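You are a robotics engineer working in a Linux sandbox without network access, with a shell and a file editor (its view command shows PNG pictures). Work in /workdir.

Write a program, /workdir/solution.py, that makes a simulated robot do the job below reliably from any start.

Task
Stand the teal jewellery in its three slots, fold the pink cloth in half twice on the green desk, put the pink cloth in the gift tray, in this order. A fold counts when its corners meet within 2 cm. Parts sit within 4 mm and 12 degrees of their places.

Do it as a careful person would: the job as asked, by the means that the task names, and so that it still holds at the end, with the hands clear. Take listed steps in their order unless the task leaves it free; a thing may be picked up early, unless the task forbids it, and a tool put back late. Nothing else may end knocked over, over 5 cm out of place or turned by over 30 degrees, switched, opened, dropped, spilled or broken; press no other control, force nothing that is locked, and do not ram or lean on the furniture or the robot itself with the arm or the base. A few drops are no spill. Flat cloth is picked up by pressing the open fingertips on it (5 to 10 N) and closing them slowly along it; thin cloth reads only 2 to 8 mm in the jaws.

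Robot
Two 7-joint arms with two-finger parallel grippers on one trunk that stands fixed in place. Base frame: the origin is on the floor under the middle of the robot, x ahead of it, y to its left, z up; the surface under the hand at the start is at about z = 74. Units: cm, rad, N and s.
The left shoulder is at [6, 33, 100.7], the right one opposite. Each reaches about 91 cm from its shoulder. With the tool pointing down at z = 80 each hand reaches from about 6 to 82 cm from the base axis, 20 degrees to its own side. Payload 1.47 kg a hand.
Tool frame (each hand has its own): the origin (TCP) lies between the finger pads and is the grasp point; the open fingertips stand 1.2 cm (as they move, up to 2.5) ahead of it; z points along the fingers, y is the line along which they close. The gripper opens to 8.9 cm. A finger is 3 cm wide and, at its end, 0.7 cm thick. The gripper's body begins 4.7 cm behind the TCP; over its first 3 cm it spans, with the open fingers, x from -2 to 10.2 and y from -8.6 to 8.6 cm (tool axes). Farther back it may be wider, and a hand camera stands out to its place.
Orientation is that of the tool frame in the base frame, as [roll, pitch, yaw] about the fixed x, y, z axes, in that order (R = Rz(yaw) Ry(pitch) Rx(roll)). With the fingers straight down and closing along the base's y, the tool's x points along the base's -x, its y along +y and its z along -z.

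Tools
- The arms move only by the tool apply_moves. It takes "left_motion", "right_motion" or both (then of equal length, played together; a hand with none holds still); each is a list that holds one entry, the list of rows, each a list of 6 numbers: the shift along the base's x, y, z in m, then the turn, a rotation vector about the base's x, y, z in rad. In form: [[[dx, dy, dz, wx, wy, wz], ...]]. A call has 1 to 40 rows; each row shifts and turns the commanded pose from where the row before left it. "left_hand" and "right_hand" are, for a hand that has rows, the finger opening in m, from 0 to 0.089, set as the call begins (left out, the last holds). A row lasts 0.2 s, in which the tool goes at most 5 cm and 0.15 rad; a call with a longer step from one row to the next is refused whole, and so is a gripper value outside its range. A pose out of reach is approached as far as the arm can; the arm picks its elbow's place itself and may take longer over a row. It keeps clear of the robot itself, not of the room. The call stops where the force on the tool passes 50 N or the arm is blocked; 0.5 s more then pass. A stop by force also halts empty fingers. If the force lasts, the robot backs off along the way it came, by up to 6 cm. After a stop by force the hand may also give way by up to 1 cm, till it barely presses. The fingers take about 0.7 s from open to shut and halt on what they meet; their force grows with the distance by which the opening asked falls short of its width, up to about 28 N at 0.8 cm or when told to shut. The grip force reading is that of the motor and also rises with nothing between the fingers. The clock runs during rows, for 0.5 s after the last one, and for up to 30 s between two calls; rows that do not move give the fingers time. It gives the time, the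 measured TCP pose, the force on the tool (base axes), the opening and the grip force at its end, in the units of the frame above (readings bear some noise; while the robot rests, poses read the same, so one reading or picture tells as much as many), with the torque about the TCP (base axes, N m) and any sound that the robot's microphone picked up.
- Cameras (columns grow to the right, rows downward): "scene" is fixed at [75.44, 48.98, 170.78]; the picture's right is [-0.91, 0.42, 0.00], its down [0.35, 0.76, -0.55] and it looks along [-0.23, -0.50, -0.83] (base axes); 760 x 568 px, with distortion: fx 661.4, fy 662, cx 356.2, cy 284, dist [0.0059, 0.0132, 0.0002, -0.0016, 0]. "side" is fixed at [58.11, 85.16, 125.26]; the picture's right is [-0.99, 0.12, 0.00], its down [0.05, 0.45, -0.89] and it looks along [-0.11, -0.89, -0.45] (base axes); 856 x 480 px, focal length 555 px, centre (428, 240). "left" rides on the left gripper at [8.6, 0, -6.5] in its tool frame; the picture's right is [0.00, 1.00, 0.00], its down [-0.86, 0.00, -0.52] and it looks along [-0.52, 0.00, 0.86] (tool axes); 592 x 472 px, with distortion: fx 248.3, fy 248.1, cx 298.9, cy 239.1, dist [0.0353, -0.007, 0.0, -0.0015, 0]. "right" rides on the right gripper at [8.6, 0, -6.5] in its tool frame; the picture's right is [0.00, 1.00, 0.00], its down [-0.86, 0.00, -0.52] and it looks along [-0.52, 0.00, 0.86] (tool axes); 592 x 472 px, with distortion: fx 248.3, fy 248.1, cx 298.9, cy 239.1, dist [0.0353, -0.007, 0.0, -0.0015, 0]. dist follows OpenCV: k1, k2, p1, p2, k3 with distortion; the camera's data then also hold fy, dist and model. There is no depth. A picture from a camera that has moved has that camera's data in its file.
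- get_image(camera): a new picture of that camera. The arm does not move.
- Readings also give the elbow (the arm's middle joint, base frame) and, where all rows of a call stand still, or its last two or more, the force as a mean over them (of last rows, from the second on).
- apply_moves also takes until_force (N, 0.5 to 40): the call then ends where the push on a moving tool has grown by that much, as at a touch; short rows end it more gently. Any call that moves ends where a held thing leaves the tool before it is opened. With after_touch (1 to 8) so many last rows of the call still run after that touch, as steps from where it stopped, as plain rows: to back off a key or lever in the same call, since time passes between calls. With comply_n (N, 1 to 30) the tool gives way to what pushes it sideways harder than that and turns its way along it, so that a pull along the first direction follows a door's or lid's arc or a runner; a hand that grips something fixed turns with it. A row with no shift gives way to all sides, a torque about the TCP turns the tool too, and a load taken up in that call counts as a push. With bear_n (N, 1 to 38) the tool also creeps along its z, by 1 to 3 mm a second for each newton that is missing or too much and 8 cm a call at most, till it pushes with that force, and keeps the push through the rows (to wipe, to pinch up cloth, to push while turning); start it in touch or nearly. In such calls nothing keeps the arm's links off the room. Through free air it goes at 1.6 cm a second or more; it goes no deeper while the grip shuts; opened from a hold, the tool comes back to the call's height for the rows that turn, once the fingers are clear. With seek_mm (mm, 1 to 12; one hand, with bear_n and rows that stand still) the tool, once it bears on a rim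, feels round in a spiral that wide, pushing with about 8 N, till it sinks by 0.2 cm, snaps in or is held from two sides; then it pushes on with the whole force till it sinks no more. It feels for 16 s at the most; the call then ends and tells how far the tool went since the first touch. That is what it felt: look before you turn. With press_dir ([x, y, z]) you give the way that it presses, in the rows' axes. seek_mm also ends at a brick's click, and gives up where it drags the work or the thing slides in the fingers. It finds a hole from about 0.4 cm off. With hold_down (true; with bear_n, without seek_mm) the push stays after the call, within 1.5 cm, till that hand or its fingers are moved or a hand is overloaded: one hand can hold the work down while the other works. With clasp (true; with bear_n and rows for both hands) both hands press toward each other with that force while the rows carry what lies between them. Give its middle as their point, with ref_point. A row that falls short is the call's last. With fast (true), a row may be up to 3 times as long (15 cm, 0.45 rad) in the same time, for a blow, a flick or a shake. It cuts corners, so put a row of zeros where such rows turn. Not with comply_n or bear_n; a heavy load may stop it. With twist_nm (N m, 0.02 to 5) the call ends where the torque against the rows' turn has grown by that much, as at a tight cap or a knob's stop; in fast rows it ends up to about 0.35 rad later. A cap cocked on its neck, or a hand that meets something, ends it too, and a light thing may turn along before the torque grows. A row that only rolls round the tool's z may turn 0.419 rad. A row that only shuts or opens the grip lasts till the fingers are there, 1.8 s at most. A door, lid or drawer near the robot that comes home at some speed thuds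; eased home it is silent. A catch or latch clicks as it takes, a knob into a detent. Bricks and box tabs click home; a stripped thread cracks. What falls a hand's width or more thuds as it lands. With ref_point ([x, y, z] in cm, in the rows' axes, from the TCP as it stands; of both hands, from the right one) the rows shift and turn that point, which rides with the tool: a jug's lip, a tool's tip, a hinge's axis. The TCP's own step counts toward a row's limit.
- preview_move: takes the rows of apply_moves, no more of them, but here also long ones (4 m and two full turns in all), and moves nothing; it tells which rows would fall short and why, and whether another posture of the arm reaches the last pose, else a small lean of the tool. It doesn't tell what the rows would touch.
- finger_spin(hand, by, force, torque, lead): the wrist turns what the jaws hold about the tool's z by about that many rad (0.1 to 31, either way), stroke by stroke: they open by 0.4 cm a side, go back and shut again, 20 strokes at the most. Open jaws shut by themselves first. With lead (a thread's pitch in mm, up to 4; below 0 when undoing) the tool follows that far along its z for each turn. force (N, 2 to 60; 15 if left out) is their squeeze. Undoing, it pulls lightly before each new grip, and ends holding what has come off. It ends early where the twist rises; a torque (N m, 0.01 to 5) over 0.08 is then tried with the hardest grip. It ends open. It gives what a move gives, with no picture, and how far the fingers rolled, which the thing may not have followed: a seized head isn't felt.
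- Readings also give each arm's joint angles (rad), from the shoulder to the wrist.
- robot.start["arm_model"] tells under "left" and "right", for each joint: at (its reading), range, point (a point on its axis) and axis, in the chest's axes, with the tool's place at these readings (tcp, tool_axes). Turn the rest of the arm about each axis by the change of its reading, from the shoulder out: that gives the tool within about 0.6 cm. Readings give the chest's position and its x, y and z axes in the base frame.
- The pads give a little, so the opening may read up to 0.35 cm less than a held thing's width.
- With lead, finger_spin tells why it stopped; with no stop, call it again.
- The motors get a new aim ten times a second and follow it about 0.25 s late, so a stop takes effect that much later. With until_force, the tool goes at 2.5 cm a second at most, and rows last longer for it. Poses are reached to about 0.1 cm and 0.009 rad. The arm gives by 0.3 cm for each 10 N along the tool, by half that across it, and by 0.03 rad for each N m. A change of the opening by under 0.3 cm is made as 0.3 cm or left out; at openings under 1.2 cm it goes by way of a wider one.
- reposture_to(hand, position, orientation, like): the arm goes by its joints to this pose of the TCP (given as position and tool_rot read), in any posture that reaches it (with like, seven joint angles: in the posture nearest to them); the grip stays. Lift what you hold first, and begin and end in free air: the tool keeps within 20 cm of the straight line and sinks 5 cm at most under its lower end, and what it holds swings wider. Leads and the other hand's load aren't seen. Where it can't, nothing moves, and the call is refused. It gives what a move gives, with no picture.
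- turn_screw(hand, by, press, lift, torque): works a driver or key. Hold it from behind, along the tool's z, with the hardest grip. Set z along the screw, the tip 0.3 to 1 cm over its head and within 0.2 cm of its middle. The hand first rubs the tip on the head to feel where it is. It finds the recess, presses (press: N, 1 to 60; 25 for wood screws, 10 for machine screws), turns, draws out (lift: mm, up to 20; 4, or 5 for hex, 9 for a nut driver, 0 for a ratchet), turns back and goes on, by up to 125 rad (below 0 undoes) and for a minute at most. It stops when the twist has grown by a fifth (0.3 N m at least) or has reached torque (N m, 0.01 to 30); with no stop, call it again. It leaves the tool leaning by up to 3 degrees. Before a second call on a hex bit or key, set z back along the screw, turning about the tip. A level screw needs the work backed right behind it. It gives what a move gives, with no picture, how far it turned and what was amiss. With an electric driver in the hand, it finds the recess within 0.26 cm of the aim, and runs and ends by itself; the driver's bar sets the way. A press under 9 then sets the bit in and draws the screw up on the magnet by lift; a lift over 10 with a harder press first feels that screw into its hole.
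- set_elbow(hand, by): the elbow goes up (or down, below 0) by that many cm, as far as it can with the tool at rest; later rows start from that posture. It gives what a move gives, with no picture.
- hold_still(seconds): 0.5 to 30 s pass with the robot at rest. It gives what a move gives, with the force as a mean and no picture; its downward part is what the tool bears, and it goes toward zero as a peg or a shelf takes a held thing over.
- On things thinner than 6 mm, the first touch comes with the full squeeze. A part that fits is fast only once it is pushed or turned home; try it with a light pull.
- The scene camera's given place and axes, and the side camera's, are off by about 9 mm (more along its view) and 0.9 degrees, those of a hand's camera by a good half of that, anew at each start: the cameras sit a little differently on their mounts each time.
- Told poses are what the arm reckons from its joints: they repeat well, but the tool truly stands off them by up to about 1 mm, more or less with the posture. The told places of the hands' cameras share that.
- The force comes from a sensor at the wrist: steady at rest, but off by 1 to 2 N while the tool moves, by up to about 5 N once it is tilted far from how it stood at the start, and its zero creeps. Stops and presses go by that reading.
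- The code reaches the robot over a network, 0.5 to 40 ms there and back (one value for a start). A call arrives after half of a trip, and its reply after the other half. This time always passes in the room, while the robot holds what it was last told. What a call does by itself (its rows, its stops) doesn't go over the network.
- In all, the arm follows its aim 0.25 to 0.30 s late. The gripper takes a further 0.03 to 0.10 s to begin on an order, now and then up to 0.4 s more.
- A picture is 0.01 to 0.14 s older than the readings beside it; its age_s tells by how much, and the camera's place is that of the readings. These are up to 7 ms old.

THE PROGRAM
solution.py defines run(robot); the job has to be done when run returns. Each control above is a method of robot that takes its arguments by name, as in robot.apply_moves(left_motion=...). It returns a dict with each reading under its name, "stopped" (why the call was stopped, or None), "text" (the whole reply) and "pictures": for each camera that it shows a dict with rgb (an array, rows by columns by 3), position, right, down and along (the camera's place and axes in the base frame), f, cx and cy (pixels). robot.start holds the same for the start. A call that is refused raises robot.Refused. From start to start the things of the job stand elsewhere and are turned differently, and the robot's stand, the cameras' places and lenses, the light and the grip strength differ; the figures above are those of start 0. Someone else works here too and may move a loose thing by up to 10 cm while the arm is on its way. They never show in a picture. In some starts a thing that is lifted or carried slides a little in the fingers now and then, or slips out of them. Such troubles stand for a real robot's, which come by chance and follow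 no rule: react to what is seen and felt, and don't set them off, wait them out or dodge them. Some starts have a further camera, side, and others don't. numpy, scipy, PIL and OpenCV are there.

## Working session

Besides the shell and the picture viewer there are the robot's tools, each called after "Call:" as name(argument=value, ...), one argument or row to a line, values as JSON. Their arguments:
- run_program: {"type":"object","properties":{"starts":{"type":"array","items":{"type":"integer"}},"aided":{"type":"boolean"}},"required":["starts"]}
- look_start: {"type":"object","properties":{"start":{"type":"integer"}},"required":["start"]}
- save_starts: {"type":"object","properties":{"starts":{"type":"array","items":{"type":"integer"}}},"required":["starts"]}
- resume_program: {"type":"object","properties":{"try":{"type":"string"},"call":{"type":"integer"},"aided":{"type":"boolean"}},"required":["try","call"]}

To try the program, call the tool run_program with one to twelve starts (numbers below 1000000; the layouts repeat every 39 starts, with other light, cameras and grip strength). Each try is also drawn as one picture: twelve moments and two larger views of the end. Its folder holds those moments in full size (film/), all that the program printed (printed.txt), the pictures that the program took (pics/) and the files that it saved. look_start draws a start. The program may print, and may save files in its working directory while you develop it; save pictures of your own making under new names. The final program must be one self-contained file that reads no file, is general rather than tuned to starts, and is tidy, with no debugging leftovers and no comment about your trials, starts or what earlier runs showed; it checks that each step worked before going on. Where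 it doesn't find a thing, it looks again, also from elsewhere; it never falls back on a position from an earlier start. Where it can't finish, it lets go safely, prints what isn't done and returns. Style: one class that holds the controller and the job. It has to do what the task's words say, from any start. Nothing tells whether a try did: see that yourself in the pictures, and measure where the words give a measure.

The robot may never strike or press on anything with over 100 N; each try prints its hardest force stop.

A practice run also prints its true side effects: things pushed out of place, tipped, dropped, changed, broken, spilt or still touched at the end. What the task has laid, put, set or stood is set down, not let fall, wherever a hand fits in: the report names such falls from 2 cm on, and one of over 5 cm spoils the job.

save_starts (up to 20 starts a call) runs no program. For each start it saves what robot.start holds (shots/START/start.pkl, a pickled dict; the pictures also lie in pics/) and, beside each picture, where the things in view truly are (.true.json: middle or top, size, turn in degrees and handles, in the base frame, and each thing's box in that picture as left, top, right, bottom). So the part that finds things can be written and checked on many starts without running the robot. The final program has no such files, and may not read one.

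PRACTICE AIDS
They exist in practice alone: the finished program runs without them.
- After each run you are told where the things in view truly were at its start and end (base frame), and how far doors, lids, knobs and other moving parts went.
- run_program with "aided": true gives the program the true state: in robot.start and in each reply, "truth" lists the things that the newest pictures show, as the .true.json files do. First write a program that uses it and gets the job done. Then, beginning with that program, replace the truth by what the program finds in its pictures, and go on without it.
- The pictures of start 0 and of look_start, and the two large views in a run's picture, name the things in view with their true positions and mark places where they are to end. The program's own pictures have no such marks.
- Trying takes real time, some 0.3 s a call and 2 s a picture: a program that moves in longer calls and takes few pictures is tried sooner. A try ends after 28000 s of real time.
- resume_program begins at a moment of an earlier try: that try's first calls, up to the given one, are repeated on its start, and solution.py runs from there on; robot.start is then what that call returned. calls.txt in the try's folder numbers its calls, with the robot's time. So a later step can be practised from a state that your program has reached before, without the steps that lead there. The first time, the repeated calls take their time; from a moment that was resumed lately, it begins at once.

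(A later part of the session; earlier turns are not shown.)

```bash
cd /workdir; cat dev/part_head.py dev/part_motion.py dev/part_tail.py dev/part_debug.py
```

```text
"""Stand the jewellery in its slots, fold the cloth twice and lay it in the gift tray.

Lengths are in cm and angles in rad, in the base frame unless said otherwise.
The pose of a thing on the desk is (x, y, yaw).
"""
from itertools import permutations, product

import cv2
import numpy as np
from scipy.ndimage import gaussian_filter1d, minimum_filter1d
from scipy.optimize import least_squares
from scipy.spatial.transform import Rotation

UP = np.array([0.0, 0.0, 1.0])
PATIENCE = 5400  # seconds after which the cloth is given up

# The robot.
SIDE = {"left": 1, "right": -1}
SHOULDER = {"left": np.array([6, 33, 100.7]), "right": np.array([6, -33, 100.7])}
HOME = {"left": np.array([34, 40, 104.0]), "right": np.array([34, -38, 104.0])}
OPEN = 8.9
WRIST = 24.7  # from the wrist to the TCP
TIP = 2.5  # from the TCP to the tips of nearly shut fingers
FINGER = 1.5  # half of a finger's width
HAND_HULL = np.array(
    [(11.3, y, z) for y in (-2, 2) for z in (-10.3, -6.3)]
    + [(-5.5, y, z) for y in (-3, 3) for z in (-13, -8)]
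    + [(5.3 * np.cos(a), 5.3 * np.sin(a), z) for a in np.arange(8) * np.pi / 4 for z in (-10, -14, -18, -22)]
)
KNUCKLES = np.array([(x, y, z) for x in (-2, 2) for y in (-1, 1) for z in (-3.5, -7.7)])
MOUNT_SPREAD = np.array([0.35, 0.35, 0.7, 0.006, 0.006, 0.006])

# The things, each in its own frame but with heights above the floor.
DESK_Z, REST_Z, INSERT_Z, RIM_Z = 74.0, 76.0, 76.42, 76.8
DESK_HALF, REST_HALF, TRAY_HALF = (25.0, 44.7), (10.5, 3.0), (10.3, 14.0)
SLOT_Y = 9.95
COMPARTMENT = (0, -3.7, 74.4)  # the middle of the tray's free floor
CLOTH = 29.2  # the side of the square cloth
FOLDED = CLOTH / np.array([(1, 1), (2, 1), (2, 2)])  # its width and depth after so many folds
PIECES = {
    "pendant": dict(radius=2.0, width=0.7, stand=(7.4, 0, 76.7), slot=7.38, slot_half=(1.98, 0.41)),
    "ring": dict(radius=1.3, width=1.0, stand=(2.1, 0, 76.5), slot=2.08, slot_half=(1.29, 0.56)),
    "bangle": dict(radius=3.8, width=2.0, stand=(-5.3, 0, 78.2), slot=-5.52, slot_half=(3.35, 1.06)),
}

# Where the fingertips can take hold of a thing: its thickness there, then points with the tool's facing.
HOLDS = {
    "rest": (6.0, [((x, 0, 74.4), flip) for x in (0, 3, -3, 5.5, -5.5) for flip in (0, np.pi)]),
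    "tray": (0.4, [((x, y, 75.0), facing + flip) for flip in (0, np.pi)
                   for x, y, facing in ((10.1, -4, np.pi / 2), (-10.1, -4, np.pi / 2), (0, -13.8, 0))]),
}

# Outlines: centre, half size, height of a side seen from without and from within, colour step inward.
REDDER, BLUER, DARKER = np.array([1, -1, 0]), np.array([0, -1, 1]), -np.ones(3) / 3
OUTLINES = {
    "desk": [((0, 0), DESK_HALF, None, DESK_Z, -REDDER)],
    "rest": [((0, 0), REST_HALF, DESK_Z + 0.1, REST_Z, REDDER)],
    "tray": [((0, 0), TRAY_HALF, DESK_Z + 0.15, RIM_Z, BLUER)]
    + [((p["slot"], SLOT_Y), p["slot_half"], INSERT_Z, INSERT_Z, DARKER) for p in PIECES.values()],
}

# Looks from above: the height of the plane, then patches of centre, half size and colour.
GREEN = (150, 155, 136)
LOOKS = {
    "rest": (75.5, [((0, 0), (12.5, 5), GREEN), ((0, 0), REST_HALF, (185, 148, 100))]),
    "tray": (INSERT_Z, [((0, 0), (12, 15.7), GREEN), ((0, 0), TRAY_HALF, (78, 85, 105)),
                        ((0, SLOT_Y), (9.9, 3.7), (205, 192, 170))]
             + [((p["slot"], SLOT_Y), p["slot_half"], (120, 110, 98)) for p in PIECES.values()]),
}


def unit(angle):
    return np.array([np.cos(angle), np.sin(angle), 0.0])


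def heading(vector):
    return np.arctan2(vector[1], vector[0])


def wrap(angle):
    return (angle + np.pi) % (2 * np.pi) - np.pi


def turn(rotvec):
    return Rotation.from_rotvec(rotvec).as_matrix()


def at(point, z):
    return np.array([point[0], point[1], z], float)


def place(pose, points):
    """From a thing's frame to the base frame."""
    return np.asarray(points, float) @ turn(UP * pose[2]).T + at(pose, 0)


def unplace(pose, points):
    """From the base frame to a thing's frame."""
    return (np.asarray(points, float) - at(pose, 0)) @ turn(UP * pose[2])


def nearest_facing(axis, facing):
    """The facing next to the given one at which the fingers close along the axis."""
    return facing + wrap(2 * (heading(axis) + np.pi / 2 - facing)) / 2


def gap_to_box(pose, half, points):
    """Level distance from points to the rectangle of that pose and half size."""
    return np.linalg.norm(np.maximum(np.abs(unplace(pose, points)[..., :2]) - half, 0), axis=-1)


def tool(facing, tilt=0.0, toward=None):
    """Tool axes with the camera on the side `facing` and the fingers swung by `tilt` in the direction `toward`."""
    swing = np.cross(unit(facing if toward is None else toward), UP) * tilt
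    return turn(swing) @ turn(UP * facing) @ np.diag([1.0, -1, -1])


def tip_at(opening):
    """From the TCP to the fingertips, which swing back as they open."""
    return np.sqrt(5.5 ** 2 - (opening / 2 - 0.85) ** 2) - 3


def hull(opening):
    """The outermost points of a hand, in the tool frame."""
    return np.r_[HAND_HULL, KNUCKLES * [1, 6.5 + opening / 4, 1]]


def tips_on(point, axes):
    """The tool pose that has the lowest edge of the shut fingertips at a point."""
    return point - axes @ [np.clip(-7.5 * axes[2, 0], -FINGER, FINGER), 0, TIP], axes


def swing_and_facing(axes):
    swing = np.cross(-UP, axes[:, 2])
    size = np.linalg.norm(swing) + 1e-12
    swing *= np.arctan2(size, -axes[2, 2]) / size
    return swing, heading(turn(-swing) @ axes[:, 0])


def bearing(hand, point):
    return heading(point[:2] - SHOULDER[hand][:2])


def spare_stretch(hand, position, axes):
    """How much farther the arm could stretch."""
    to_shoulder = SHOULDER[hand] - (position - WRIST * axes[..., 2])
    across = np.linalg.norm(np.cross(to_shoulder, axes[..., 2]), axis=-1)
    return 64.8 - np.hypot(across - 7.6, (to_shoulder * axes[..., 2]).sum(-1))


def spare_reach(hand, position, axes):
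    """How much farther the arm could stretch or draw in."""
    return min(spare_stretch(hand, position, axes), np.linalg.norm(position - WRIST * axes[:, 2] - SHOULDER[hand]) - 26)


def shades(rgb):
    """Redness, blueness and brightness, of which the first two hardly change with the light."""
    red, green, blue = np.moveaxis(np.log(np.asarray(rgb, np.float32) + 5), -1, 0)
    return np.stack([red - green, blue - green, green / 4], -1)


def grow(mask, pixels):
    disc = cv2.getStructuringElement(cv2.MORPH_ELLIPSE, (2 * abs(pixels) + 1,) * 2)
    return (cv2.dilate if pixels > 0 else cv2.erode)(mask.astype(np.uint8), disc) > 0


class Job:
    def __init__(self, robot):
        self.robot = robot
        self.now = dict(robot.start)
        self.mount = {hand: np.zeros(6) for hand in SIDE}
        self.pose = {}
        self.origin = {}
        self.seated = []
        self.chance = np.random.default_rng()
        self.done = dict.fromkeys(["fold the cloth twice", "put the cloth in the tray"], False)

    # ---------------------------------------------------------------- motion

    def call(self, control, **arguments):
        reply = getattr(self.robot, control)(**arguments)
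        self.now.update(reply)
        return reply

    def position(self, hand):
        return np.array(self.now[hand + "_position"], float)

    def axes(self, hand):
        return Rotation.from_euler("xyz", self.now[hand + "_tool_rot"]).as_matrix()

    def opening(self, hand):
        return self.now[hand + "_gripper_width"]

    def force(self, hand):
        return np.array(self.now[hand + "_ft_force"], float)

    def spare_room(self, position, axes, opening):
        """How far the hand stays from the wall behind the desk and from the sill that stands out of it."""
        if "desk" not in self.pose:
            return np.full(np.shape(position)[:-1], np.inf)
        points = position[..., None, :] + hull(opening) @ np.swapaxes(axes, -1, -2)
        wall = self.pose["desk"][0] + DESK_HALF[0] - np.interp(points[..., 2], [89, 93], [0.3, 6.2])
        return (wall - points[..., 0]).min(-1)

    def spare(self, hand, position, axes, opening=OPEN, rise=0.0):
        """The least that the arm's reach and the room leave over, at a pose and on the way up from it."""
        if abs(wrap(swing_and_facing(axes)[1] - bearing(hand, position))) > 2.6:
            return -np.inf
        return min(min(spare_reach(hand, p, axes), self.spare_room(p, axes, opening))
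                   for p in (position, position + rise * UP))

    def waypoints(self, hand, path):
        """A path as rows of position, swing and facing, turning so that the wrist stays within its range."""
        position, (swing, facing) = self.position(hand), swing_and_facing(self.axes(hand))
        wound = bearing(hand, position) + SIDE[hand] * self.now[hand + "_joint angles"][6]
        keys = [np.r_[position, swing, wound + wrap(facing - wound)]]
        for position, axes in path:
            if axes is None:
                keys.append(np.r_[position, keys[-1][3:]])
            else:
                swing, facing = swing_and_facing(axes)
                straight = bearing(hand, position)
                keys.append(np.r_[position, swing, straight + wrap(facing - straight)])
        return np.array(keys)

    def rows(self, paths, step, width):
        """Rows of equal number for the hands, bent where they would come too near the wall or the end of reach."""
        keys = {hand: self.waypoints(hand, path) for hand, path in paths.items()}
        rows = {hand: [] for hand in paths}
        for leg in range(len(next(iter(paths.values())))):
            count = max(max(np.linalg.norm(k[leg + 1, :3] - k[leg, :3]) / step,
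                            np.linalg.norm(k[leg + 1, 3:] - k[leg, 3:]) / 0.13) for k in keys.values())
            count = max(int(np.ceil(count)), 1)
            while True:
                steps = {}
                for hand, k in keys.items():
                    line = np.linspace(k[leg], k[leg + 1], count + 1)
                    turns = Rotation.from_rotvec(line[:, 3:6]) * Rotation.from_rotvec(line[:, 6:] * UP)
                    first = 1 if leg == 0 else 0
                    points, axes = line[first:, :3], turns.as_matrix()[first:] * [1, -1, -1]
                    points[:, 0] += np.minimum(self.spare_room(points, axes, max(self.opening(hand), width)) - 0.7, 0)
                    outward = (points - SHOULDER[hand]) * [1, 1, 0]
                    outward /= np.linalg.norm(outward, axis=1, keepdims=True)
                    points += 1.1 * np.minimum(spare_stretch(hand, points, axes), 0)[:, None] * outward
                    steps[hand] = np.c_[np.diff(line[:, :3], axis=0) / 100, (turns[1:] * turns[:-1].inv()).as_rotvec()]
                if all(np.linalg.norm(s.reshape(-1, 2, 3), axis=2).max(0) @ [0, 1] < 0.148
                       and np.linalg.norm(s[:, :3], axis=1).max() < 0.049 for s in steps.values()) or count > 200:
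                    break
                count += 1
            for hand in rows:
                rows[hand] += steps[hand].tolist()
        return rows

    def move(self, paths, step=4.5, width=None, **options):
        """Move hands along paths of (position, axes or None); true if nothing stopped them."""
        rows = self.rows(paths, step, width or 0)
        for first in range(0, len(next(iter(rows.values()))), 40):
            arguments = dict(options)
            for hand in rows:
                arguments[hand + "_motion"] = [rows[hand][first:first + 40]]
                if width is not None:
                    arguments[hand + "_hand"] = width / 100
            if self.call("apply_moves", **arguments)["stopped"]:
                return False
        return True

    def go(self, hand, *path, **options):
        return self.move({hand: path}, **options)

    def shift(self, hand, by, **options):
        return self.go(hand, (self.position(hand) + by, None), **options)

    def grip(self, hands, width, rows=3, **options):
        for hand in hands:
            options[hand + "_motion"] = [[[0.0] * 6] * rows]
            if width is not None:
                options[hand + "_hand"] = width / 100
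        self.call("apply_moves", **options)

    def arrived(self, hand, position, within=0.5):
        return np.linalg.norm(self.position(hand) - position) < within

    def travel(self, goals, height=None, **options):
        """Bring hands to (position, axes) by way of a safe height, or of the higher end."""
        paths = {}
        for hand, (position, axes) in goals.items():
            here = self.position(hand)
            floor = max(here[2], position[2]) if height is None else height
            paths[hand] = [(at(here, max(here[2], min(floor, 90))), None),
                           (at(position, max(position[2], min(floor, 90))), axes), (position, axes)]
        self.move(paths, **options)
        return all(self.arrived(hand, goal[0]) for hand, goal in goals.items())

    def unwind(self, hand, position, axes):
        """Go by the joints to a pose in free air, in the posture with the elbow up and no twist in the arm."""
        straight, side = bearing(hand, position), SIDE[hand]
        like = [-side * straight, 0, 0, 2, 0, 1, side * wrap(swing_and_facing(axes)[1] - straight)]
        try:
            self.call("reposture_to", hand=hand, position=position.tolist(), like=like,
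                      orientation=Rotation.from_matrix(axes).as_euler("xyz").tolist())
        except self.robot.Refused:
            self.go(hand, (position, axes))

    def twisted(self, hand):
        joints = self.now[hand + "_joint angles"]
        return abs(joints[2]) > 0.8 or abs(joints[4]) > 1.5 or joints[5] < 0

    def go_home(self, *hands):
        if hands:
            self.travel({hand: (HOME[hand], tool(0)) for hand in hands})
        for hand in hands:
            if self.twisted(hand) or not self.arrived(hand, HOME[hand]):
                self.unwind(hand, HOME[hand], tool(0))

    def viewpoint(self, hand, target, facing, distance):
        """A pose whose fingers point at the target from that distance, as upright as reach and room allow."""
        toward = bearing(hand, target)
        options = [tool(facing, tilt, toward) for tilt in np.radians(np.arange(0, 51, 5))]
        axes = max(options, key=lambda a: min(self.spare(hand, target - distance * a[:, 2], a), 2.5))
        return target - distance * axes[:, 2], axes

    # ------------------------------------------------------------------- job

    def let_go(self):
        """Lower whatever the hands still hold till it touches, and release it."""
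        for hand in SIDE:
            if self.opening(hand) > 0.11 and self.now[hand + "_gripper_force"] > 6:
                self.go(hand, (at(self.position(hand), DESK_Z + TIP), None), step=0.5, until_force=3)
                self.grip([hand], min(self.opening(hand) + 2, OPEN))
                self.shift(hand, 9 * UP)

    def attempt(self, *steps):
        """Take steps in their order; where one can't be finished, let go and leave out the rest."""
        try:
            for step in steps:
                step()
            return True
        except (RuntimeError, self.robot.Refused) as trouble:
            print(f"Stopped: {trouble}.")
            self.let_go()
            return False

    def run(self):
        finished = self.attempt(self.survey, self.stand_jewellery, self.park_rest, self.fold_and_pack)
        self.attempt(self.put_back)
        if finished:
            self.attempt(self.stand_jewellery)
        self.go_home(*SIDE)
        undone = [f"stand the {name} in its slot" for name in PIECES if name not in self.seated]
        undone += [step for step, done in self.done.items() if not done]
        undone += [f"put the {name} back" for name in self.origin]
        print(f"Not done: {'; '.join(undone)}." if undone else "The job is done.")


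def run(robot):
    Job(robot).run()

import pickle, time, traceback
np.set_printoptions(precision=2, suppress=True, linewidth=200)
class Dev(Job):
    def __init__(self, robot):
        super().__init__(robot); self.n = 0; self.T = {}; self.calls = 0; self.t0 = time.time()
        self.f = open('log.txt', 'w', buffering=1); self.see(robot.start)
    def see(self, o):
        if o.get('truth'): self.T.update({t['name']: t for t in o['truth']})
    def note(self, *a):
        print(f"{self.now['clock']:6.1f} #{self.calls}", *[np.round(x, 2) if isinstance(x, (float, np.ndarray)) else x for x in a], file=self.f)
    def call(self, control, **k):
        o = super().call(control, **k); self.see(o); self.calls += 1
        hs = [h for h in SIDE if h + '_motion' in k or k.get('hand') == h]
        for h in hs:
            print(f"   {self.now['clock']:6.1f} #{self.calls} {control[:5]} {h[0]} n{len(k.get(h + '_motion', [[]])[0])}", self.position(h), 'F', self.force(h), 'w', self.opening(h), self.now[h + '_gripper_force'],
                  'q', np.array(self.now[h + '_joint angles']), (o.get('stopped') or '')[:70], *[l[:110] for l in o['text'].split('\n') if 'reach' in l or 'sound' in l or 'heard' in l or 'short' in l], file=self.f)
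        return o
    def view(self, hand, shot):
        v = super().view(hand, shot); self.n += 1; v['n'] = self.n
        cv2.imwrite(f'p{self.n:03d}_{hand}.jpg', shot['rgb'][..., ::-1], [cv2.IMWRITE_JPEG_QUALITY, 92])
        state = {k: x for k, x in self.now.items() if k.startswith(('left_', 'right_', 'clock'))}
        pickle.dump(dict(shot, hand=hand, state=state, truth=dict(self.T), mount=dict(self.mount), pose=dict(self.pose), origin=dict(self.origin), calls=self.calls), open(f'p{self.n:03d}_{hand}.pkl', 'wb'))
        c = self.T.get('pink cloth')
        for nm in PIECES:
            t = self.T.get('teal resin ' + nm)
            if t and hand == 'right' and np.linalg.norm(np.array(t['centre']) - self.position(hand)) < 7: self.note('true offset', nm, (np.array(t['centre']) - self.position(hand)) @ self.axes(hand), t['tilt'])
        self.note('pic', self.n, hand, *([c['own_corners'], c['lies_open']] if c and self.cloth_log else []))
        return v
    V = dict(name="A", ease=0.5, deep=3.4, wide=4.6, gather=0, across=0, hem=None, length=26.5, trail=25, il=2.4, ll=0.0, ir=2.0, lr=-0.37, w=7.6, f=13, low=1.2, ti=0.3, tw=4.5, th=0.35, tb=2)
    cloth_log = False; k = 0; peeks = False
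    def peek(self):
        self.note('peek', self.corners().round(1).tolist(), *[np.r_[self.fingertips(h), self.axes(h)[0, 2]] for h in self.holding()])
        if not self.peeks: return
        cam = 'side' if 'side' in self.robot.start['pictures'] else 'scene'
        self.k += 1; cv2.imwrite(f'c{self.k:02d}_{cam}.jpg', self.call('get_image', camera=cam)['pictures'][cam]['rgb'][..., ::-1])
    @staticmethod
    def area(outline): return cv2.contourArea(np.float32(outline[:, :2]))
    def corners(self): return np.array(self.T['pink cloth']['own_corners']) if 'pink cloth' in self.T else np.zeros((0, 3))
    top = None; story = []
    def px(self, p): return int((self.top_c[1] + 25 - p[1]) * 8), int((self.top_c[0] + 25 - p[0]) * 8)
    def save_top(self): cv2.imwrite(self.top_f, self.top[..., ::-1])
    def cloth_outline(self, views, *a, **k):
        o = super().cloth_outline(views, *a, **k)
        c = self.top_c = np.array([self.pose['desk'][0], self.bench()[1] if o is None else o[:, 1].mean()])
        im = self.top = np.ascontiguousarray(self.from_above(views[0], c - 25, c + 25, 0.125, 74.2, 'rgb')[1][::-1, ::-1].clip(0, 255).astype(np.uint8))
        if o is not None:
            for p in o[::4]: cv2.circle(im, self.px(p), 0, (255, 255, 255), -1)
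            for t in self.tips(o): cv2.circle(im, self.px(t['point']), 3, (255, 255, 0), 1)
            cv2.putText(im, f"{self.area(o) / CLOTH ** 2:.2f}", (330, 22), 0, 0.7, (255, 255, 255), 2)
        for i, q in enumerate(self.corners()): cv2.circle(im, self.px(q), 2, (0, 0, 255), -1); cv2.putText(im, str(i), self.px(q), 0, 0.6, (0, 0, 255), 2)
        self.k += 1; self.top_f = f'c{self.k:02d}_top.jpg'; self.save_top()
        pickle.dump(dict(outline=o, corners=self.corners(), pose=dict(self.pose), pics=[v['n'] for v in views], calls=self.calls), open(self.top_f[:-3] + 'pkl', 'wb'))
        self.note('TOP', self.k, None if o is None else self.area(o) / CLOTH ** 2, self.corners().round(1).tolist(), self.gaps() if len(self.corners()) else '')
        self.story.append(None if o is None else round(self.area(o) / CLOTH ** 2, 2))
        return o
    def pinch(self, poses, opening, *a, **k):
        if self.top is not None:
            for h, (p, R) in poses.items():
                for sd in (-1, 1): cv2.line(self.top, *[self.px(p + R @ [x, sd * opening / 2, TIP]) for x in (-1.5, 1.5)], (0, 255, 0) if h == 'left' else (0, 255, 255), 2)
            self.save_top()
        r = super().pinch(poses, opening, *a, **k); self.note('PINCH', r, *[self.opening(h) for h in poses]); return r
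    def restore(self, run):
        import glob
        P = pickle.load(open(sorted(glob.glob(f'/workdir/runs/{run}/p[0-9]*.pkl'))[-1], 'rb'))
        self.mount, self.pose, self.origin = P['mount'], P['pose'], P['origin']
    def variant(self):
        import json
        V = json.load(open('/workdir/dev/variants.json')); json.dump(V[1:], open('/workdir/dev/variants.json', 'w')); return V[0]
    def gaps(self):
        C = self.corners()[:, :2]; return [round(float(np.linalg.norm(C[i] - C[k])), 1) for i, k in ((0, 1), (1, 2), (2, 3), (3, 0), (0, 2), (1, 3))]
    def quick_start(self):
        HOLDS['rest'] = (6.0, [((4, 0, 74.4), 0), ((7, 0, 74.4), np.pi)])
        self.survey(); self.go_home('left'); self.park_rest(); self.note('bench', self.bench())
    def calibrate(self, views):
        super().calibrate(views); self.note('mount', self.mount, self.pose)
def run(robot):
    job = Dev(robot)
    try: MAIN(job)
    except Exception: traceback.print_exc(file=job.f); print(traceback.format_exc()[-400:])
    job.note('real', time.time() - job.t0)
def MAIN(job): job.run()
```

```bash
cd /workdir; cat dev/x17.py dev/x16.py dev/t_fold.py dev/tops.py; ls runs | tail -20
```

```text
class Enough(Exception): pass
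LIMIT = 800
def rel(j):
    C = j.corners(); return f"{(C - C.mean(0))[:, :2].round(1).tolist()} z {np.round(C[:, 2] - 74, 1)} max {max(j.gaps())}"
def wrap_stage(j, name, st):
    f = getattr(j, name)
    def g(*a, **k):
        st['folding'] = name in ('first_fold', 'second_fold', 'pack')
        j.note('R', name, 'begin', j.gaps()); r = f(*a, **k); j.note('R', name, 'end', r if isinstance(r, (bool, np.bool_)) else '', rel(j))
        G = j.gaps(); j.story.append({'first_fold': f'F1={sorted(G)[1]}', 'second_fold': f'F2={max(G)}', 'pack': f'P={max(G)}', 'packed': str(r), 'mend': 'm', 'spread': ''}[name]); return r
    setattr(j, name, g)
def MAIN(j):
    look = j.look_at_cloth; st = dict(folding=False)
    def limited():
        if j.now['clock'] > LIMIT + 100 * st['folding']: raise Enough
        return look()
    j.look_at_cloth = limited
    for n in ('first_fold', 'second_fold', 'pack', 'packed', 'mend', 'spread'): wrap_stage(j, n, st)
    def tell(*a): print(' '.join(str(x) for x in (*j.story, *a) if x != '').replace(' 0.', ' .')); j.story.clear()
    try:
        j.run(); tell('OK', round(j.now['clock']))
        if j.now['clock'] < LIMIT - 200:
            j.park_rest()
            while True: j.done = dict.fromkeys(j.done, False); j.fold_and_pack(); tell('OK', round(j.now['clock']))
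    except Enough: tell()
def rel(j):
    C = j.corners(); return f"{(C - C.mean(0))[:, :2].round(1).tolist()} z {np.round(C[:, 2] - 74, 1)} max {max(j.gaps())}"
def MAIN(j):
    v = j.variant(); j.restore(v['run']); j.V = dict(j.V, **v); j.peeks = v.get('peeks', False)
    P = pickle.load(open(f"/workdir/runs/{v['run']}/{v['top']}_top.pkl", 'rb')); C0 = P['corners']; j.pose = P['pose']
    pinch = j.pinch
    def p2(*a, **k):
        r = pinch(*a, **k); print({k: x for k, x in v.items() if k not in ('run', 'top')}, 'moved', (j.corners() - C0)[:, 0].round(1), [(j.opening(h), j.now[h + '_gripper_force']) for h in SIDE]); return r
    j.pinch = p2
    j.second_fold(j.quadrangle(P['outline']) + [v.get('dx', 0), 0, 0]); print(rel(j))
import glob,re,sys,ast,numpy as np
np.set_printoptions(precision=1,suppress=True,linewidth=200)
def corners(l): return np.array(ast.literal_eval(re.search(r'(\[\[.*?\]\])',l)[1]))
def show(C): return ' '.join('(%.1f %.1f %.1f)'%tuple(c) for c in C)
for f in sorted(glob.glob(f'/workdir/runs/{sys.argv[1]}*/log.txt')):
    on=False
    for l in open(f):
        w=l.split()
        if len(w)<3: continue
        if w[2]=='TOP':
            top=l; k=w[3]
            if on: print('   after ',show(corners(l)-[0,0,74]-M*0)); on='n'
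        elif w[2]=='NEAT' and on=='n': print('   ',*w[2:]); on=False
        elif w[2]=='R' and w[3]==sys.argv[2] and w[4]=='begin':
            on=True; C=corners(top); M=C.mean(0); print(f.split('/')[-2][-3:],'top',k,w[1],'before',show(C-[0,0,74]))
        elif on is True and w[2] in('shut','PINCH'): print('   ',*w[2:],end='')
        elif on is True and w[2]=='peek' and len(sys.argv)>3: print('\n   peek  ',show(corners(l)-[0,0,74]),end='')
"""tops.py cols dir...: the top views of the given tries, one block of rows per try"""
import sys,glob,cv2,numpy as np
cols=int(sys.argv[1]); rows=[]
for pat in sys.argv[2:]:
  pat,*sl=pat.split(':'); sl=slice(*[int(s) if s else None for s in sl]) if sl else slice(None)
  for d in sorted(glob.glob(f'/workdir/runs/{pat}*')):
    fs=sorted(glob.glob(d+'/c*_top.jpg'),key=lambda f:int(f.split('/')[-1][1:-8]))[sl]
    W=min(1600//cols,400); ims=[]
    for f in fs:
        im=cv2.resize(cv2.imread(f),(W,W),interpolation=cv2.INTER_AREA); cv2.putText(im,d.split('start')[1]+' '+f.split('/')[-1][:-8],(3,14),0,0.45,(0,255,255),1); ims.append(im)
    while len(ims)%cols: ims.append(ims[0]*0)
    rows+=[np.hstack(ims[i:i+cols]) for i in range(0,len(ims),cols)]
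cv2.imwrite('/workdir/view/a.png',np.vstack(rows))
068_start221
069_start221
070_start221
071_start221
072_start221
073_start221
074_start221
075_start221
076_start237
076_start241
076_start247
076_start248
076_start256
076_start259
076_start260
076_start261
076_start269
076_start271
076_start272
076_start282
```

```bash
cd /workdir; python3 dev/t_fold.py 076 first_fold p | cut -c1-220 | head -90; python3 dev/tops.py 8 076_start241 076_start261 076_start247
```

```text
237 top 4 #160 before (62.2 -4.1 0.1) (33.7 -3.0 0.1) (35.3 25.8 0.4) (63.7 23.3 0.1)
    shut 0.32 0.37    PINCH ['left', 'right'] 0.21 0.21
   peek   (33.2 23.5 1.8) (33.5 23.3 2.9) (61.8 23.2 2.7) (60.8 22.2 2.0)
   peek   (32.3 9.1 0.2) (33.2 9.0 0.2) (61.9 9.0 0.7) (61.5 9.3 0.1)   after  (32.3 9.1 0.2) (33.2 9.0 0.2) (61.9 9.1 0.7) (61.5 9.3 0.1)
    NEAT 1 [ 0.33 -0.16 -0.43 -0.49] [1.99 0.58 0.31 1.01]
241 top 5 #173 before (40.3 -0.4 0.1) (39.9 28.3 0.1) (69.1 28.8 0.7) (68.3 1.6 0.8)
    shut 0.2 0.24    PINCH ['left', 'right'] 0.2 0.24
   peek   (37.5 29.3 2.1) (66.0 28.8 2.7) (66.1 28.5 2.1) (39.0 28.1 3.1)
   peek   (37.4 15.8 0.1) (66.5 15.7 0.6) (67.0 15.1 0.1) (39.1 14.4 0.1)   after  (37.4 15.8 0.1) (66.5 15.8 0.6) (67.0 15.2 0.1) (39.1 14.4 0.1)
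    NEAT 1 [ 0.43 0.1 -0.26 0.53] [0.84 0.45 0.22 0.68]
241 top 14 #340 before (69.7 29.5 0.5) (42.4 31.7 0.9) (40.3 2.7 0.1) (67.7 2.3 0.1)
    shut 0.28 0.28    PINCH ['left', 'right'] 0.24 0.2
   peek   (66.4 27.7 3.1) (65.7 30.3 3.6) (37.7 29.9 2.2) (39.3 29.5 2.8)
   peek   (66.9 14.7 0.1) (66.6 14.9 0.9) (37.7 15.6 0.3) (39.0 14.4 0.2)   after  (66.9 14.7 0.1) (66.5 15.0 1.0) (37.7 15.6 0.3) (39.0 14.4 0.2)
    NEAT 1 [-0.08 0.06 -0.39 0.14] [0.82 0.24 0.41 1.32]
247 top 4 #151 before (56.7 -6.2 0.1) (54.8 22.4 0.5) (84.2 24.9 0.1) (85.0 -3.9 0.1)
    shut 0.28 0.36    PINCH ['left', 'right'] 0.25 0.2
   peek   (52.2 23.2 3.0) (80.6 22.1 2.6) (81.5 21.9 2.6) (52.8 23.4 2.0)
   peek   (52.0 10.6 0.1) (81.1 10.1 0.5) (82.1 9.7 0.1) (52.5 10.4 0.1)   after  (52.2 10.6 0.1) (81.1 9.5 0.6) (82.1 9.4 0.2) (52.6 10.4 0.1)
    NEAT 1 [-0.14 -0.12 0.06 0.84] [0.48 0.22 0.24 0.52]
248 top 5 #202 before (73.7 1.3 0.3) (44.9 2.9 0.1) (45.4 31.3 0.1) (74.2 30.3 0.1)
    shut 0.31 0.41    PINCH ['left', 'right'] 0.2 0.2
   peek   (42.6 34.6 2.1) (43.5 35.1 2.5) (71.9 36.2 2.8) (71.3 34.3 2.4)
   peek   (42.2 21.3 0.1) (43.5 21.5 0.4) (72.1 21.5 0.1) (71.6 21.3 0.1)   after  (42.2 21.4 0.1) (43.5 21.6 0.3) (72.0 21.5 0.1) (71.6 21.2 0.1)
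    NEAT 1 [ 0.35 -1.07 -0.41 1.11] [1.03 0.3 0.26 0.84]
259 top 7 #203 before (34.8 -7.0 0.1) (35.0 22.1 0.1) (64.3 20.7 0.1) (63.3 -7.5 0.2)
    shut 0.23 0.43    PINCH ['left', 'right'] 0.23 0.2
   peek   (31.9 18.1 3.8) (60.8 19.7 2.3) (60.6 19.1 2.1) (32.5 17.7 2.2)
   peek   (31.5 3.8 0.1) (60.8 6.4 0.3) (60.9 6.1 0.1) (31.8 5.5 0.1)   after  (31.6 4.0 0.1) (60.8 6.3 0.3) (60.9 6.0 0.1) (31.9 5.6 0.1)
    NEAT 1 [ 0.06 0.04 -0.34 0.3 ] [2.32 0.78 0.28 0.48]
260 top 10 #284 before (37.3 36.7 1.0) (35.5 8.3 0.1) (64.5 7.4 0.3) (65.3 35.6 1.0)
    shut 0.2 0.2    PINCH ['left', 'right'] 0.2 0.2
   peek   (61.1 39.7 3.3) (33.1 37.3 2.5) (33.0 37.1 1.9) (60.4 35.0 2.8)
   peek   (60.9 23.4 1.9) (32.5 24.4 0.3) (32.4 24.1 0.1) (61.2 23.4 1.0)   after  (60.8 23.5 2.0) (32.5 24.5 0.2) (32.5 24.2 0.1) (61.3 23.5 0.9)
    NEAT 1 [ 0.26 -0.19 -0.31 0.01] [0.72 0.21 0.22 1.16]
261 top 4 #157 before (59.6 -2.4 0.1) (30.8 -1.3 0.1) (30.7 27.2 0.1) (59.6 27.0 0.1)
    shut 0.24 0.24    PINCH ['left', 'right'] 0.24 0.2
   peek   (27.2 26.2 2.2) (29.1 26.1 3.3) (56.8 26.4 2.6) (56.2 26.7 2.3)
   peek   (26.8 12.6 0.1) (28.9 12.1 0.1) (56.7 13.3 0.1) (56.4 13.0 0.1)   after  (26.8 12.6 0.1) (28.9 12.1 0.1) (56.7 13.3 0.1) (56.4 13.0 0.1)
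    NEAT 1 [-0.23 0.15 0.03 0.73] [1.13 0.22 0.28 0.55]
261 top 15 #380 before (29.9 -3.2 0.1) (29.4 25.8 0.1) (58.4 26.9 0.1) (59.2 -1.9 0.1)
    shut 0.24 0.2    PINCH ['left', 'right'] 0.24 0.2
   peek   (27.1 25.8 3.0) (54.3 26.0 2.7) (56.3 26.3 2.1) (29.7 24.2 2.1)
   peek   (26.7 13.1 0.1) (55.8 13.1 0.1) (56.2 12.5 0.2) (26.9 11.1 0.1)   after  (26.7 13.2 0.1) (55.8 13.1 0.1) (56.1 12.5 0.2) (26.9 11.1 0.1)
    NEAT 1 [ 0.1 -0.33 -0.49 0.17] [0.53 0.46 0.23 0.64]
269 top 9 #282 before (46.4 6.2 0.5) (74.4 7.7 1.1) (74.6 35.5 0.3) (46.7 35.2 0.1)
    shut 0.24 0.24    PINCH ['left', 'right'] 0.24 0.24
   peek   (47.8 41.6 2.5) (48.3 39.9 3.9) (75.7 39.0 2.2) (76.1 39.8 2.8)
   peek   (47.8 26.2 2.4) (47.8 24.5 1.2) (76.3 25.7 0.2) (76.5 25.6 0.3)   after  (47.8 26.2 2.3) (47.8 24.6 1.2) (76.3 25.7 0.2) (76.5 25.6 0.3)
    NEAT 1 [-0.06 0.28 -0.19 -0.63] [0.34 0.24 0.21 0.76]
271 top 6 #188 before (73.4 2.4 0.4) (73.6 29.5 0.1) (47.0 33.5 0.5) (44.9 5.2 0.8)
    shut 0.25 0.25    PINCH ['left', 'right'] 0.25 0.25
   peek   (42.8 31.2 2.0) (69.5 32.6 3.1) (71.8 32.9 2.2) (43.2 32.8 2.9)
   peek   (42.4 18.4 0.1) (69.7 16.4 0.9) (71.7 18.3 0.9) (43.3 17.9 1.1)   after  (42.4 18.4 0.1) (69.7 16.4 0.9) (71.7 18.3 0.9) (43.3 18.0 1.0)
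    NEAT 1 [ 0.07 -0.02 -0.02 0.4 ] [0.9 0.21 0.22 0.73]
272 top 7 #214 before (58.8 27.0 0.1) (59.2 -1.8 0.3) (30.9 -3.6 0.1) (29.8 24.9 0.1)
    shut 0.21 0.23    PINCH ['left', 'right'] 0.21 0.23
   peek   (56.2 24.1 2.0) (27.9 23.7 2.5) (27.7 24.5 2.5) (54.6 24.1 3.3)
   peek   (56.9 10.7 0.1) (27.7 10.8 0.1) (27.5 11.1 0.1) (55.2 9.6 0.2)   after  (56.9 10.8 0.1) (27.7 10.9 0.1) (27.5 11.2 0.1) (55.1 9.7 0.2)
    NEAT 1 [ 0.13 -0.19 0.21 -0.19] [0.43 0.55 0.28 1.19]
272 top 16 #394 before (30.8 25.8 0.7) (29.7 -2.5 0.6) (58.6 -2.8 0.4) (58.6 25.3 0.6)
    shut 0.23 0.23    PINCH ['left', 'right'] 0.23 0.23
   peek   (56.2 25.6 2.4) (27.8 25.9 2.6) (27.9 23.0 2.4) (56.0 23.6 2.6)
   peek   (56.2 11.1 1.0) (27.7 11.0 1.0) (27.4 10.9 0.1) (56.3 10.6 0.1)   after  (56.2 11.1 1.0) (27.7 11.1 1.0) (27.4 10.9 0.1) (56.3 10.6 0.1)
    NEAT 1 [ 0.09 0.38 -0.21 -0.76] [0.48 0.77 0.23 0.84]
282 top 15 #395 before (52.3 6.2 0.5) (79.4 8.3 0.1) (80.3 36.0 0.3) (51.4 34.6 0.1)
    shut 0.2 0.29    PINCH ['left', 'right'] 0.2 0.2
   peek   (52.0 36.6 2.4) (53.5 34.3 3.0) (80.8 34.4 2.3) (80.0 34.5 2.8)
   peek   (51.8 20.7 0.9) (53.4 19.3 0.3) (81.5 20.0 0.1) (80.8 20.5 0.1)   after  (52.3 20.9 0.9) (53.7 19.4 0.3) (81.7 19.3 0.1) (81.0 19.4 0.2)
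    NEAT 1 [-0.22 0.33 -0.99 -0.26] [1.73 0.73 0.28 0.62]
```

View /workdir/view/a.png

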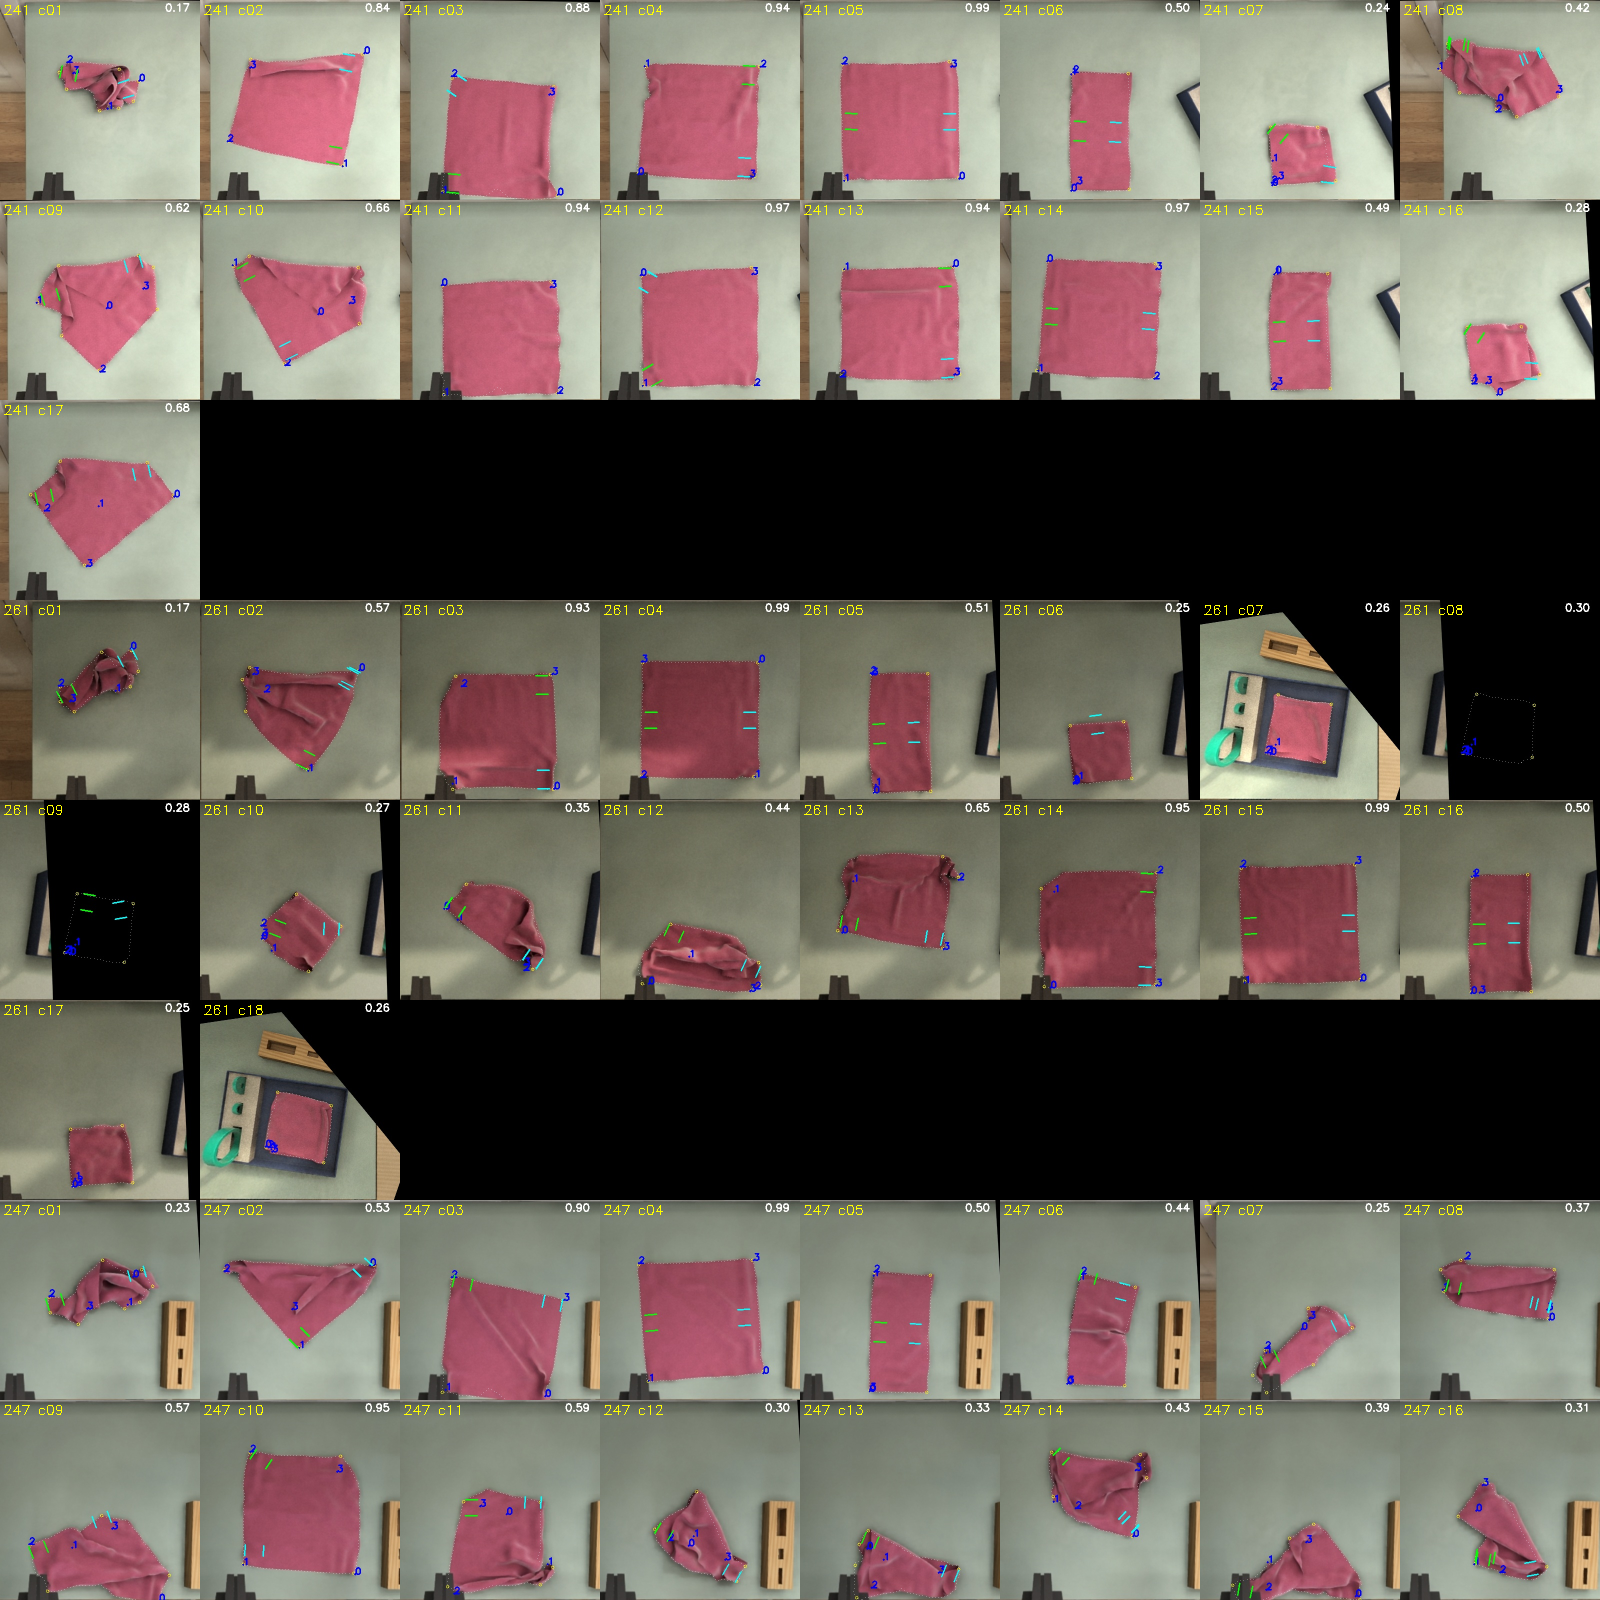

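```bash
cd /workdir; for v in 058 062 075; do echo "== $v"; awk '/def second_fold/,/def (plan_pack|pack|tray|put_in)/' dev/old_cloth_$v.py | head -32; done; echo; awk '/def pinch/,/def withdraw/' dev/old_cloth_075.py; grep -n "def " dev/old_cloth_033.py | head -40
```

```text
== 058
    def second_fold(self, corners):
        """Lift the strip by its middle and lay it down doubled; false if out of reach."""
        facing = heading(corners[2] + corners[3] - corners[0] - corners[1])
        for hand, other in (("right", "left"), ("left", "right")):
            pose = self.plan_crease(hand, corners.mean(0), facing, 8)
            if pose:
                self.go_home(other)
                if self.pinch({hand: pose}, 8, 14):
                    self.lay_doubled({hand: (-7 * unit(np.pi / 2), -SIDE[hand] * np.pi / 2)}, 8)
                return True
        return False

    def plan_packing(self, across):
== 062
    def second_fold(self, corners):
        """Lift the strip by the middles of its long sides and draw it over the desk's front edge, doubled."""
        V = self.V
        hands = self.pinch_across(corners, dict(left=(V["il"], 1, V["ll"]), right=(V["ir"], -1, V["lr"])), V["w"], V["f"])
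        if hands == list(SIDE):
            edge = self.bench() + [0, -8, 0]
            stations = [(edge + [ahead, 0, height], 0)
                        for ahead, height in ((-3.5, 15.5), (-3.5, 8), (3, 7), (11, 3), (17, V["low"]))]
            self.draw_down(*self.pair_paths(stations, 0), 0, 0)
        return hands is not None

    def plan_packing(self):
== 075
    def second_fold(self, corners):
        """Lift the strip by the middles of its long sides and draw it over the desk's front edge, doubled."""
        V = self.V
        hands = self.pinch_across(corners, dict(left=(V["il"], 1, V["ll"]), right=(V["ir"], -1, V["lr"])), V["w"], V["f"])
        if hands == list(SIDE):
            edge = at((self.bench()[0], self.free_from() + 13), DESK_Z)
            stations = [(edge + [ahead, 0, height], 0)
                        for ahead, height in ((-3.5, 15.5), (-3.5, 8), (3, 7), (11, 3), (17, V["low"]))]
            self.draw_down(*self.pair_paths(stations, 0), 0, 0)
        return hands is not None

    def plan_packing(self):

    def pinch(self, poses, opening, push, gather=0):
        """Press the open fingertips on the cloth, shut them along it and lift a little; the hands that hold it.

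        Two hands first slide toward each other by `gather`, which leaves cloth for their inner fingers to take up.
        """
        outward = self.outward({hand: p for hand, (p, _) in poses.items()})
        self.travel({hand: (p + 9 * UP + 4 * outward[hand], axes) for hand, (p, axes) in poses.items()}, width=opening)
        if self.hover(poses, 5, 1.2):
            pressing = self.press(poses, push)
            if gather:
                self.move({hand: [(self.position(hand) - gather * outward[hand], None)] for hand in poses},
                          step=0.7, **pressing)
            self.grip(poses, 0, rows=1, **pressing)
        self.move({hand: [(at(self.position(hand) - self.V["ease"] * outward[hand], p[2] + 2.5), None)]
                   for hand, (p, _) in poses.items()}, step=0.8)
        return self.holding(poses)

    def withdraw(self, hands):
    def pinch_across(self, corners, grips, opening, push):
        """Pinch the middles of the left and right sides, each hand at its (inset, facing, lean); None if out of reach."""
        ends = dict(left=(corners[0] + corners[3]) / 2, right=(corners[1] + corners[2]) / 2)
        line = unit(heading(ends["left"] - ends["right"]))
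        poses = {hand: self.plan_pinch(hand, ends[hand] - SIDE[hand] * inset * line, heading(facing * line), lean,
                                       (0, 10, -10, 20, -20)) for hand, (inset, facing, lean) in grips.items()}
        if None in poses.values():
            return None
        hands = self.pinch(poses, opening, push)
        if hands != list(SIDE):
            self.withdraw(SIDE)
        return hands

    def first_fold(self, corners):
        """Lift the cloth by the middles of two hems, turn it a quarter and draw it down to the right, doubled."""
        hands = self.pinch_across(corners, dict(left=(2.3, 1, 0), right=(2.3, 1, 0)), 4, 7)
        if hands == list(SIDE):
            end, way = at((self.bench()[0] + 17, self.free_from() + 9), DESK_Z), -np.pi / 2
            stations = [(end + [0, left, height], way)
                        for left, height in ((26, 15.3), (17, 11.8), (12, 8.3), (4, 2), (0, 1.2))]
            self.draw_down(*self.pair_paths(stations, np.radians(self.V["trail"])), way, 4)
        return hands is not None

    def second_fold(self, corners):
        """Lift the strip by the middles of its long sides and draw it over the desk's front edge, doubled."""
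        V = self.V
        hands = self.pinch_across(corners, dict(left=(V["il"], 1, V["ll"]), right=(V["ir"], -1, V["lr"])), V["w"], V["f"])
        if hands == list(SIDE):
            edge = at((self.bench()[0], self.free_from() + 13), DESK_Z)
            stations = [(edge + [ahead, 0, height], 0)
                        for ahead, height in ((-3.5, 15.5), (-3.5, 8), (3, 7), (11, 3), (17, V["low"]))]
            self.draw_down(*self.pair_paths(stations, 0), 0, 0)
        return hands is not None

    def plan_packing(self):
        """The best tool path over one of the tray's sides into its compartment, and the way that it goes."""
        tray, plans = self.pose["tray"], []
        for way, across, trail in product(tray[2] + [0, np.pi], (np.pi / 2, -np.pi / 2), np.radians([25, 15, 5])):
            axes = tool(way + across, trail, way + np.pi)
            path = [(place(tray, COMPARTMENT) + gone * unit(way) + height * UP - TIP * axes[:, 2], axes)
                    for gone, height in ((-13.5, 19), (-13.5, 13.5), (-8, 13), (-3, 9.5), (1, 5), (4.6, 1.2))]
            spare = min(self.spare("right", *pose, 2.3) for pose in path)
            plans.append((min(spare, 1) + trail - np.cos(way) / 20, path, way))
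        return max(plans, key=lambda plan: plan[0])[1:]

    def pack(self, corners):
        """Lift the folded cloth by its last crease and draw it into the compartment; false if out of reach."""
        V = self.V
        crease = (corners[2] + corners[3]) / 2
        body = unit(heading(corners.mean(0) - crease))
        pose = self.plan_pinch("right", crease + V["ti"] * body, heading(body) - np.pi / 2, 0, (0, 10, -10, 20, -20))
        if pose is None or self.ground(None, corners).max() > DESK_Z:
            return False
        self.go_home("left")
        self.locate("tray", "right")
        self.travel({"right": (pose[0] + 7 * UP, pose[1])}, width=V["tw"])
        self.hover({"right": pose}, V["th"])
        self.grip(["right"], 0, rows=1)
        self.note("ridge", self.opening("right"))
        if self.holding(["right"]) or self.pinch({"right": pose}, 4.5, 7):
            here, (path, way) = self.position("right"), self.plan_packing()
            approach = [(here + 5 * body + 6 * UP, None), (at(here + 7 * body, DESK_Z + 26), None),
                        (at(path[0][0], DESK_Z + 26), path[0][1]), path[0]]
            self.draw_down({"right": approach}, {"right": path[1:]}, way, V["tb"])
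        return True

    def packed(self):
        """Look whether the cloth lies folded in the tray's compartment."""
        self.grip(["right"], OPEN, rows=1)
        self.locate("tray", "right")
        target, views = place(self.pose["tray"], COMPARTMENT), []
        for facing in (-0.9, 0.9):
            self.travel({"right": self.viewpoint("right", target, bearing("right", target) + facing, 22)})
            views.append(self.picture("right"))
        outline = self.cloth_outline(views, COMPARTMENT[2] + 0.3)
        if outline is None:
            return False
        inside = np.abs(unplace(self.pose["tray"], outline) - COMPARTMENT)[:, :2].max() < 10.1
        return self.neat(outline, 2) and inside

    def fold_and_pack(self):
        """Go from stage to stage, each time looking at the result, and start over where it is not neat."""
        folds = 0
        for _ in range(24):
            outline = self.look_at_cloth()
            folds = next((count for count in range(folds, 0, -1) if self.neat(outline, count)), 0)
            self.done["fold the cloth twice"] = folds == 2
            if folds == 0:
                outline = self.flatten(outline)
            if not (self.first_fold, self.second_fold, self.pack)[folds](self.quadrangle(outline)):
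                self.spread(outline, [], False)
                folds = 0
            elif folds < 2:
                folds += 1
            elif self.packed():
                self.done["put the cloth in the tray"] = True
                return
        raise RuntimeError("the cloth could not be folded neatly")

4:    def bench(self):
11:    def cloth_outline(self, views, z=DESK_Z + 0.2):
29:    def look_at_cloth(self):
43:    def area(outline):
47:    def tips(outline):
56:    def quadrangle(outline):
75:    def leaning(self, hand, point, facing, toward=None, wish=0, most=70):
81:    def plan_pinch(self, hand, point, facing):
89:    def fingertips(self, hand):
92:    def holding(self, hands=SIDE):
95:    def press(self, poses, push):
103:    def pinch(self, poses, opening, push, shut=0):
111:    def let_go(self, hands, away):
117:    def smooth_out(self, poses):
122:    def carry(self, path, grips, **options):
130:    def plan_pair(self, first, second):
143:    def choose_pair(self, outline, held):
162:    def choose_tip(self, outline):
173:    def lay_out(self, grips, start, end, drop):
188:    def spread_by_one(self, hand):
199:    def spread_by_two(self, middle):
205:        def grips(span):
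222:    def spread_once(self, outline, held):
241:    def plan_crease(self, hand, point, facings):
247:    def lay_doubled(self, grips, start, end):
267:    def first_fold(self, corners):
282:    def second_fold(self, corners):
297:    def put_in_tray(self, corners):
```

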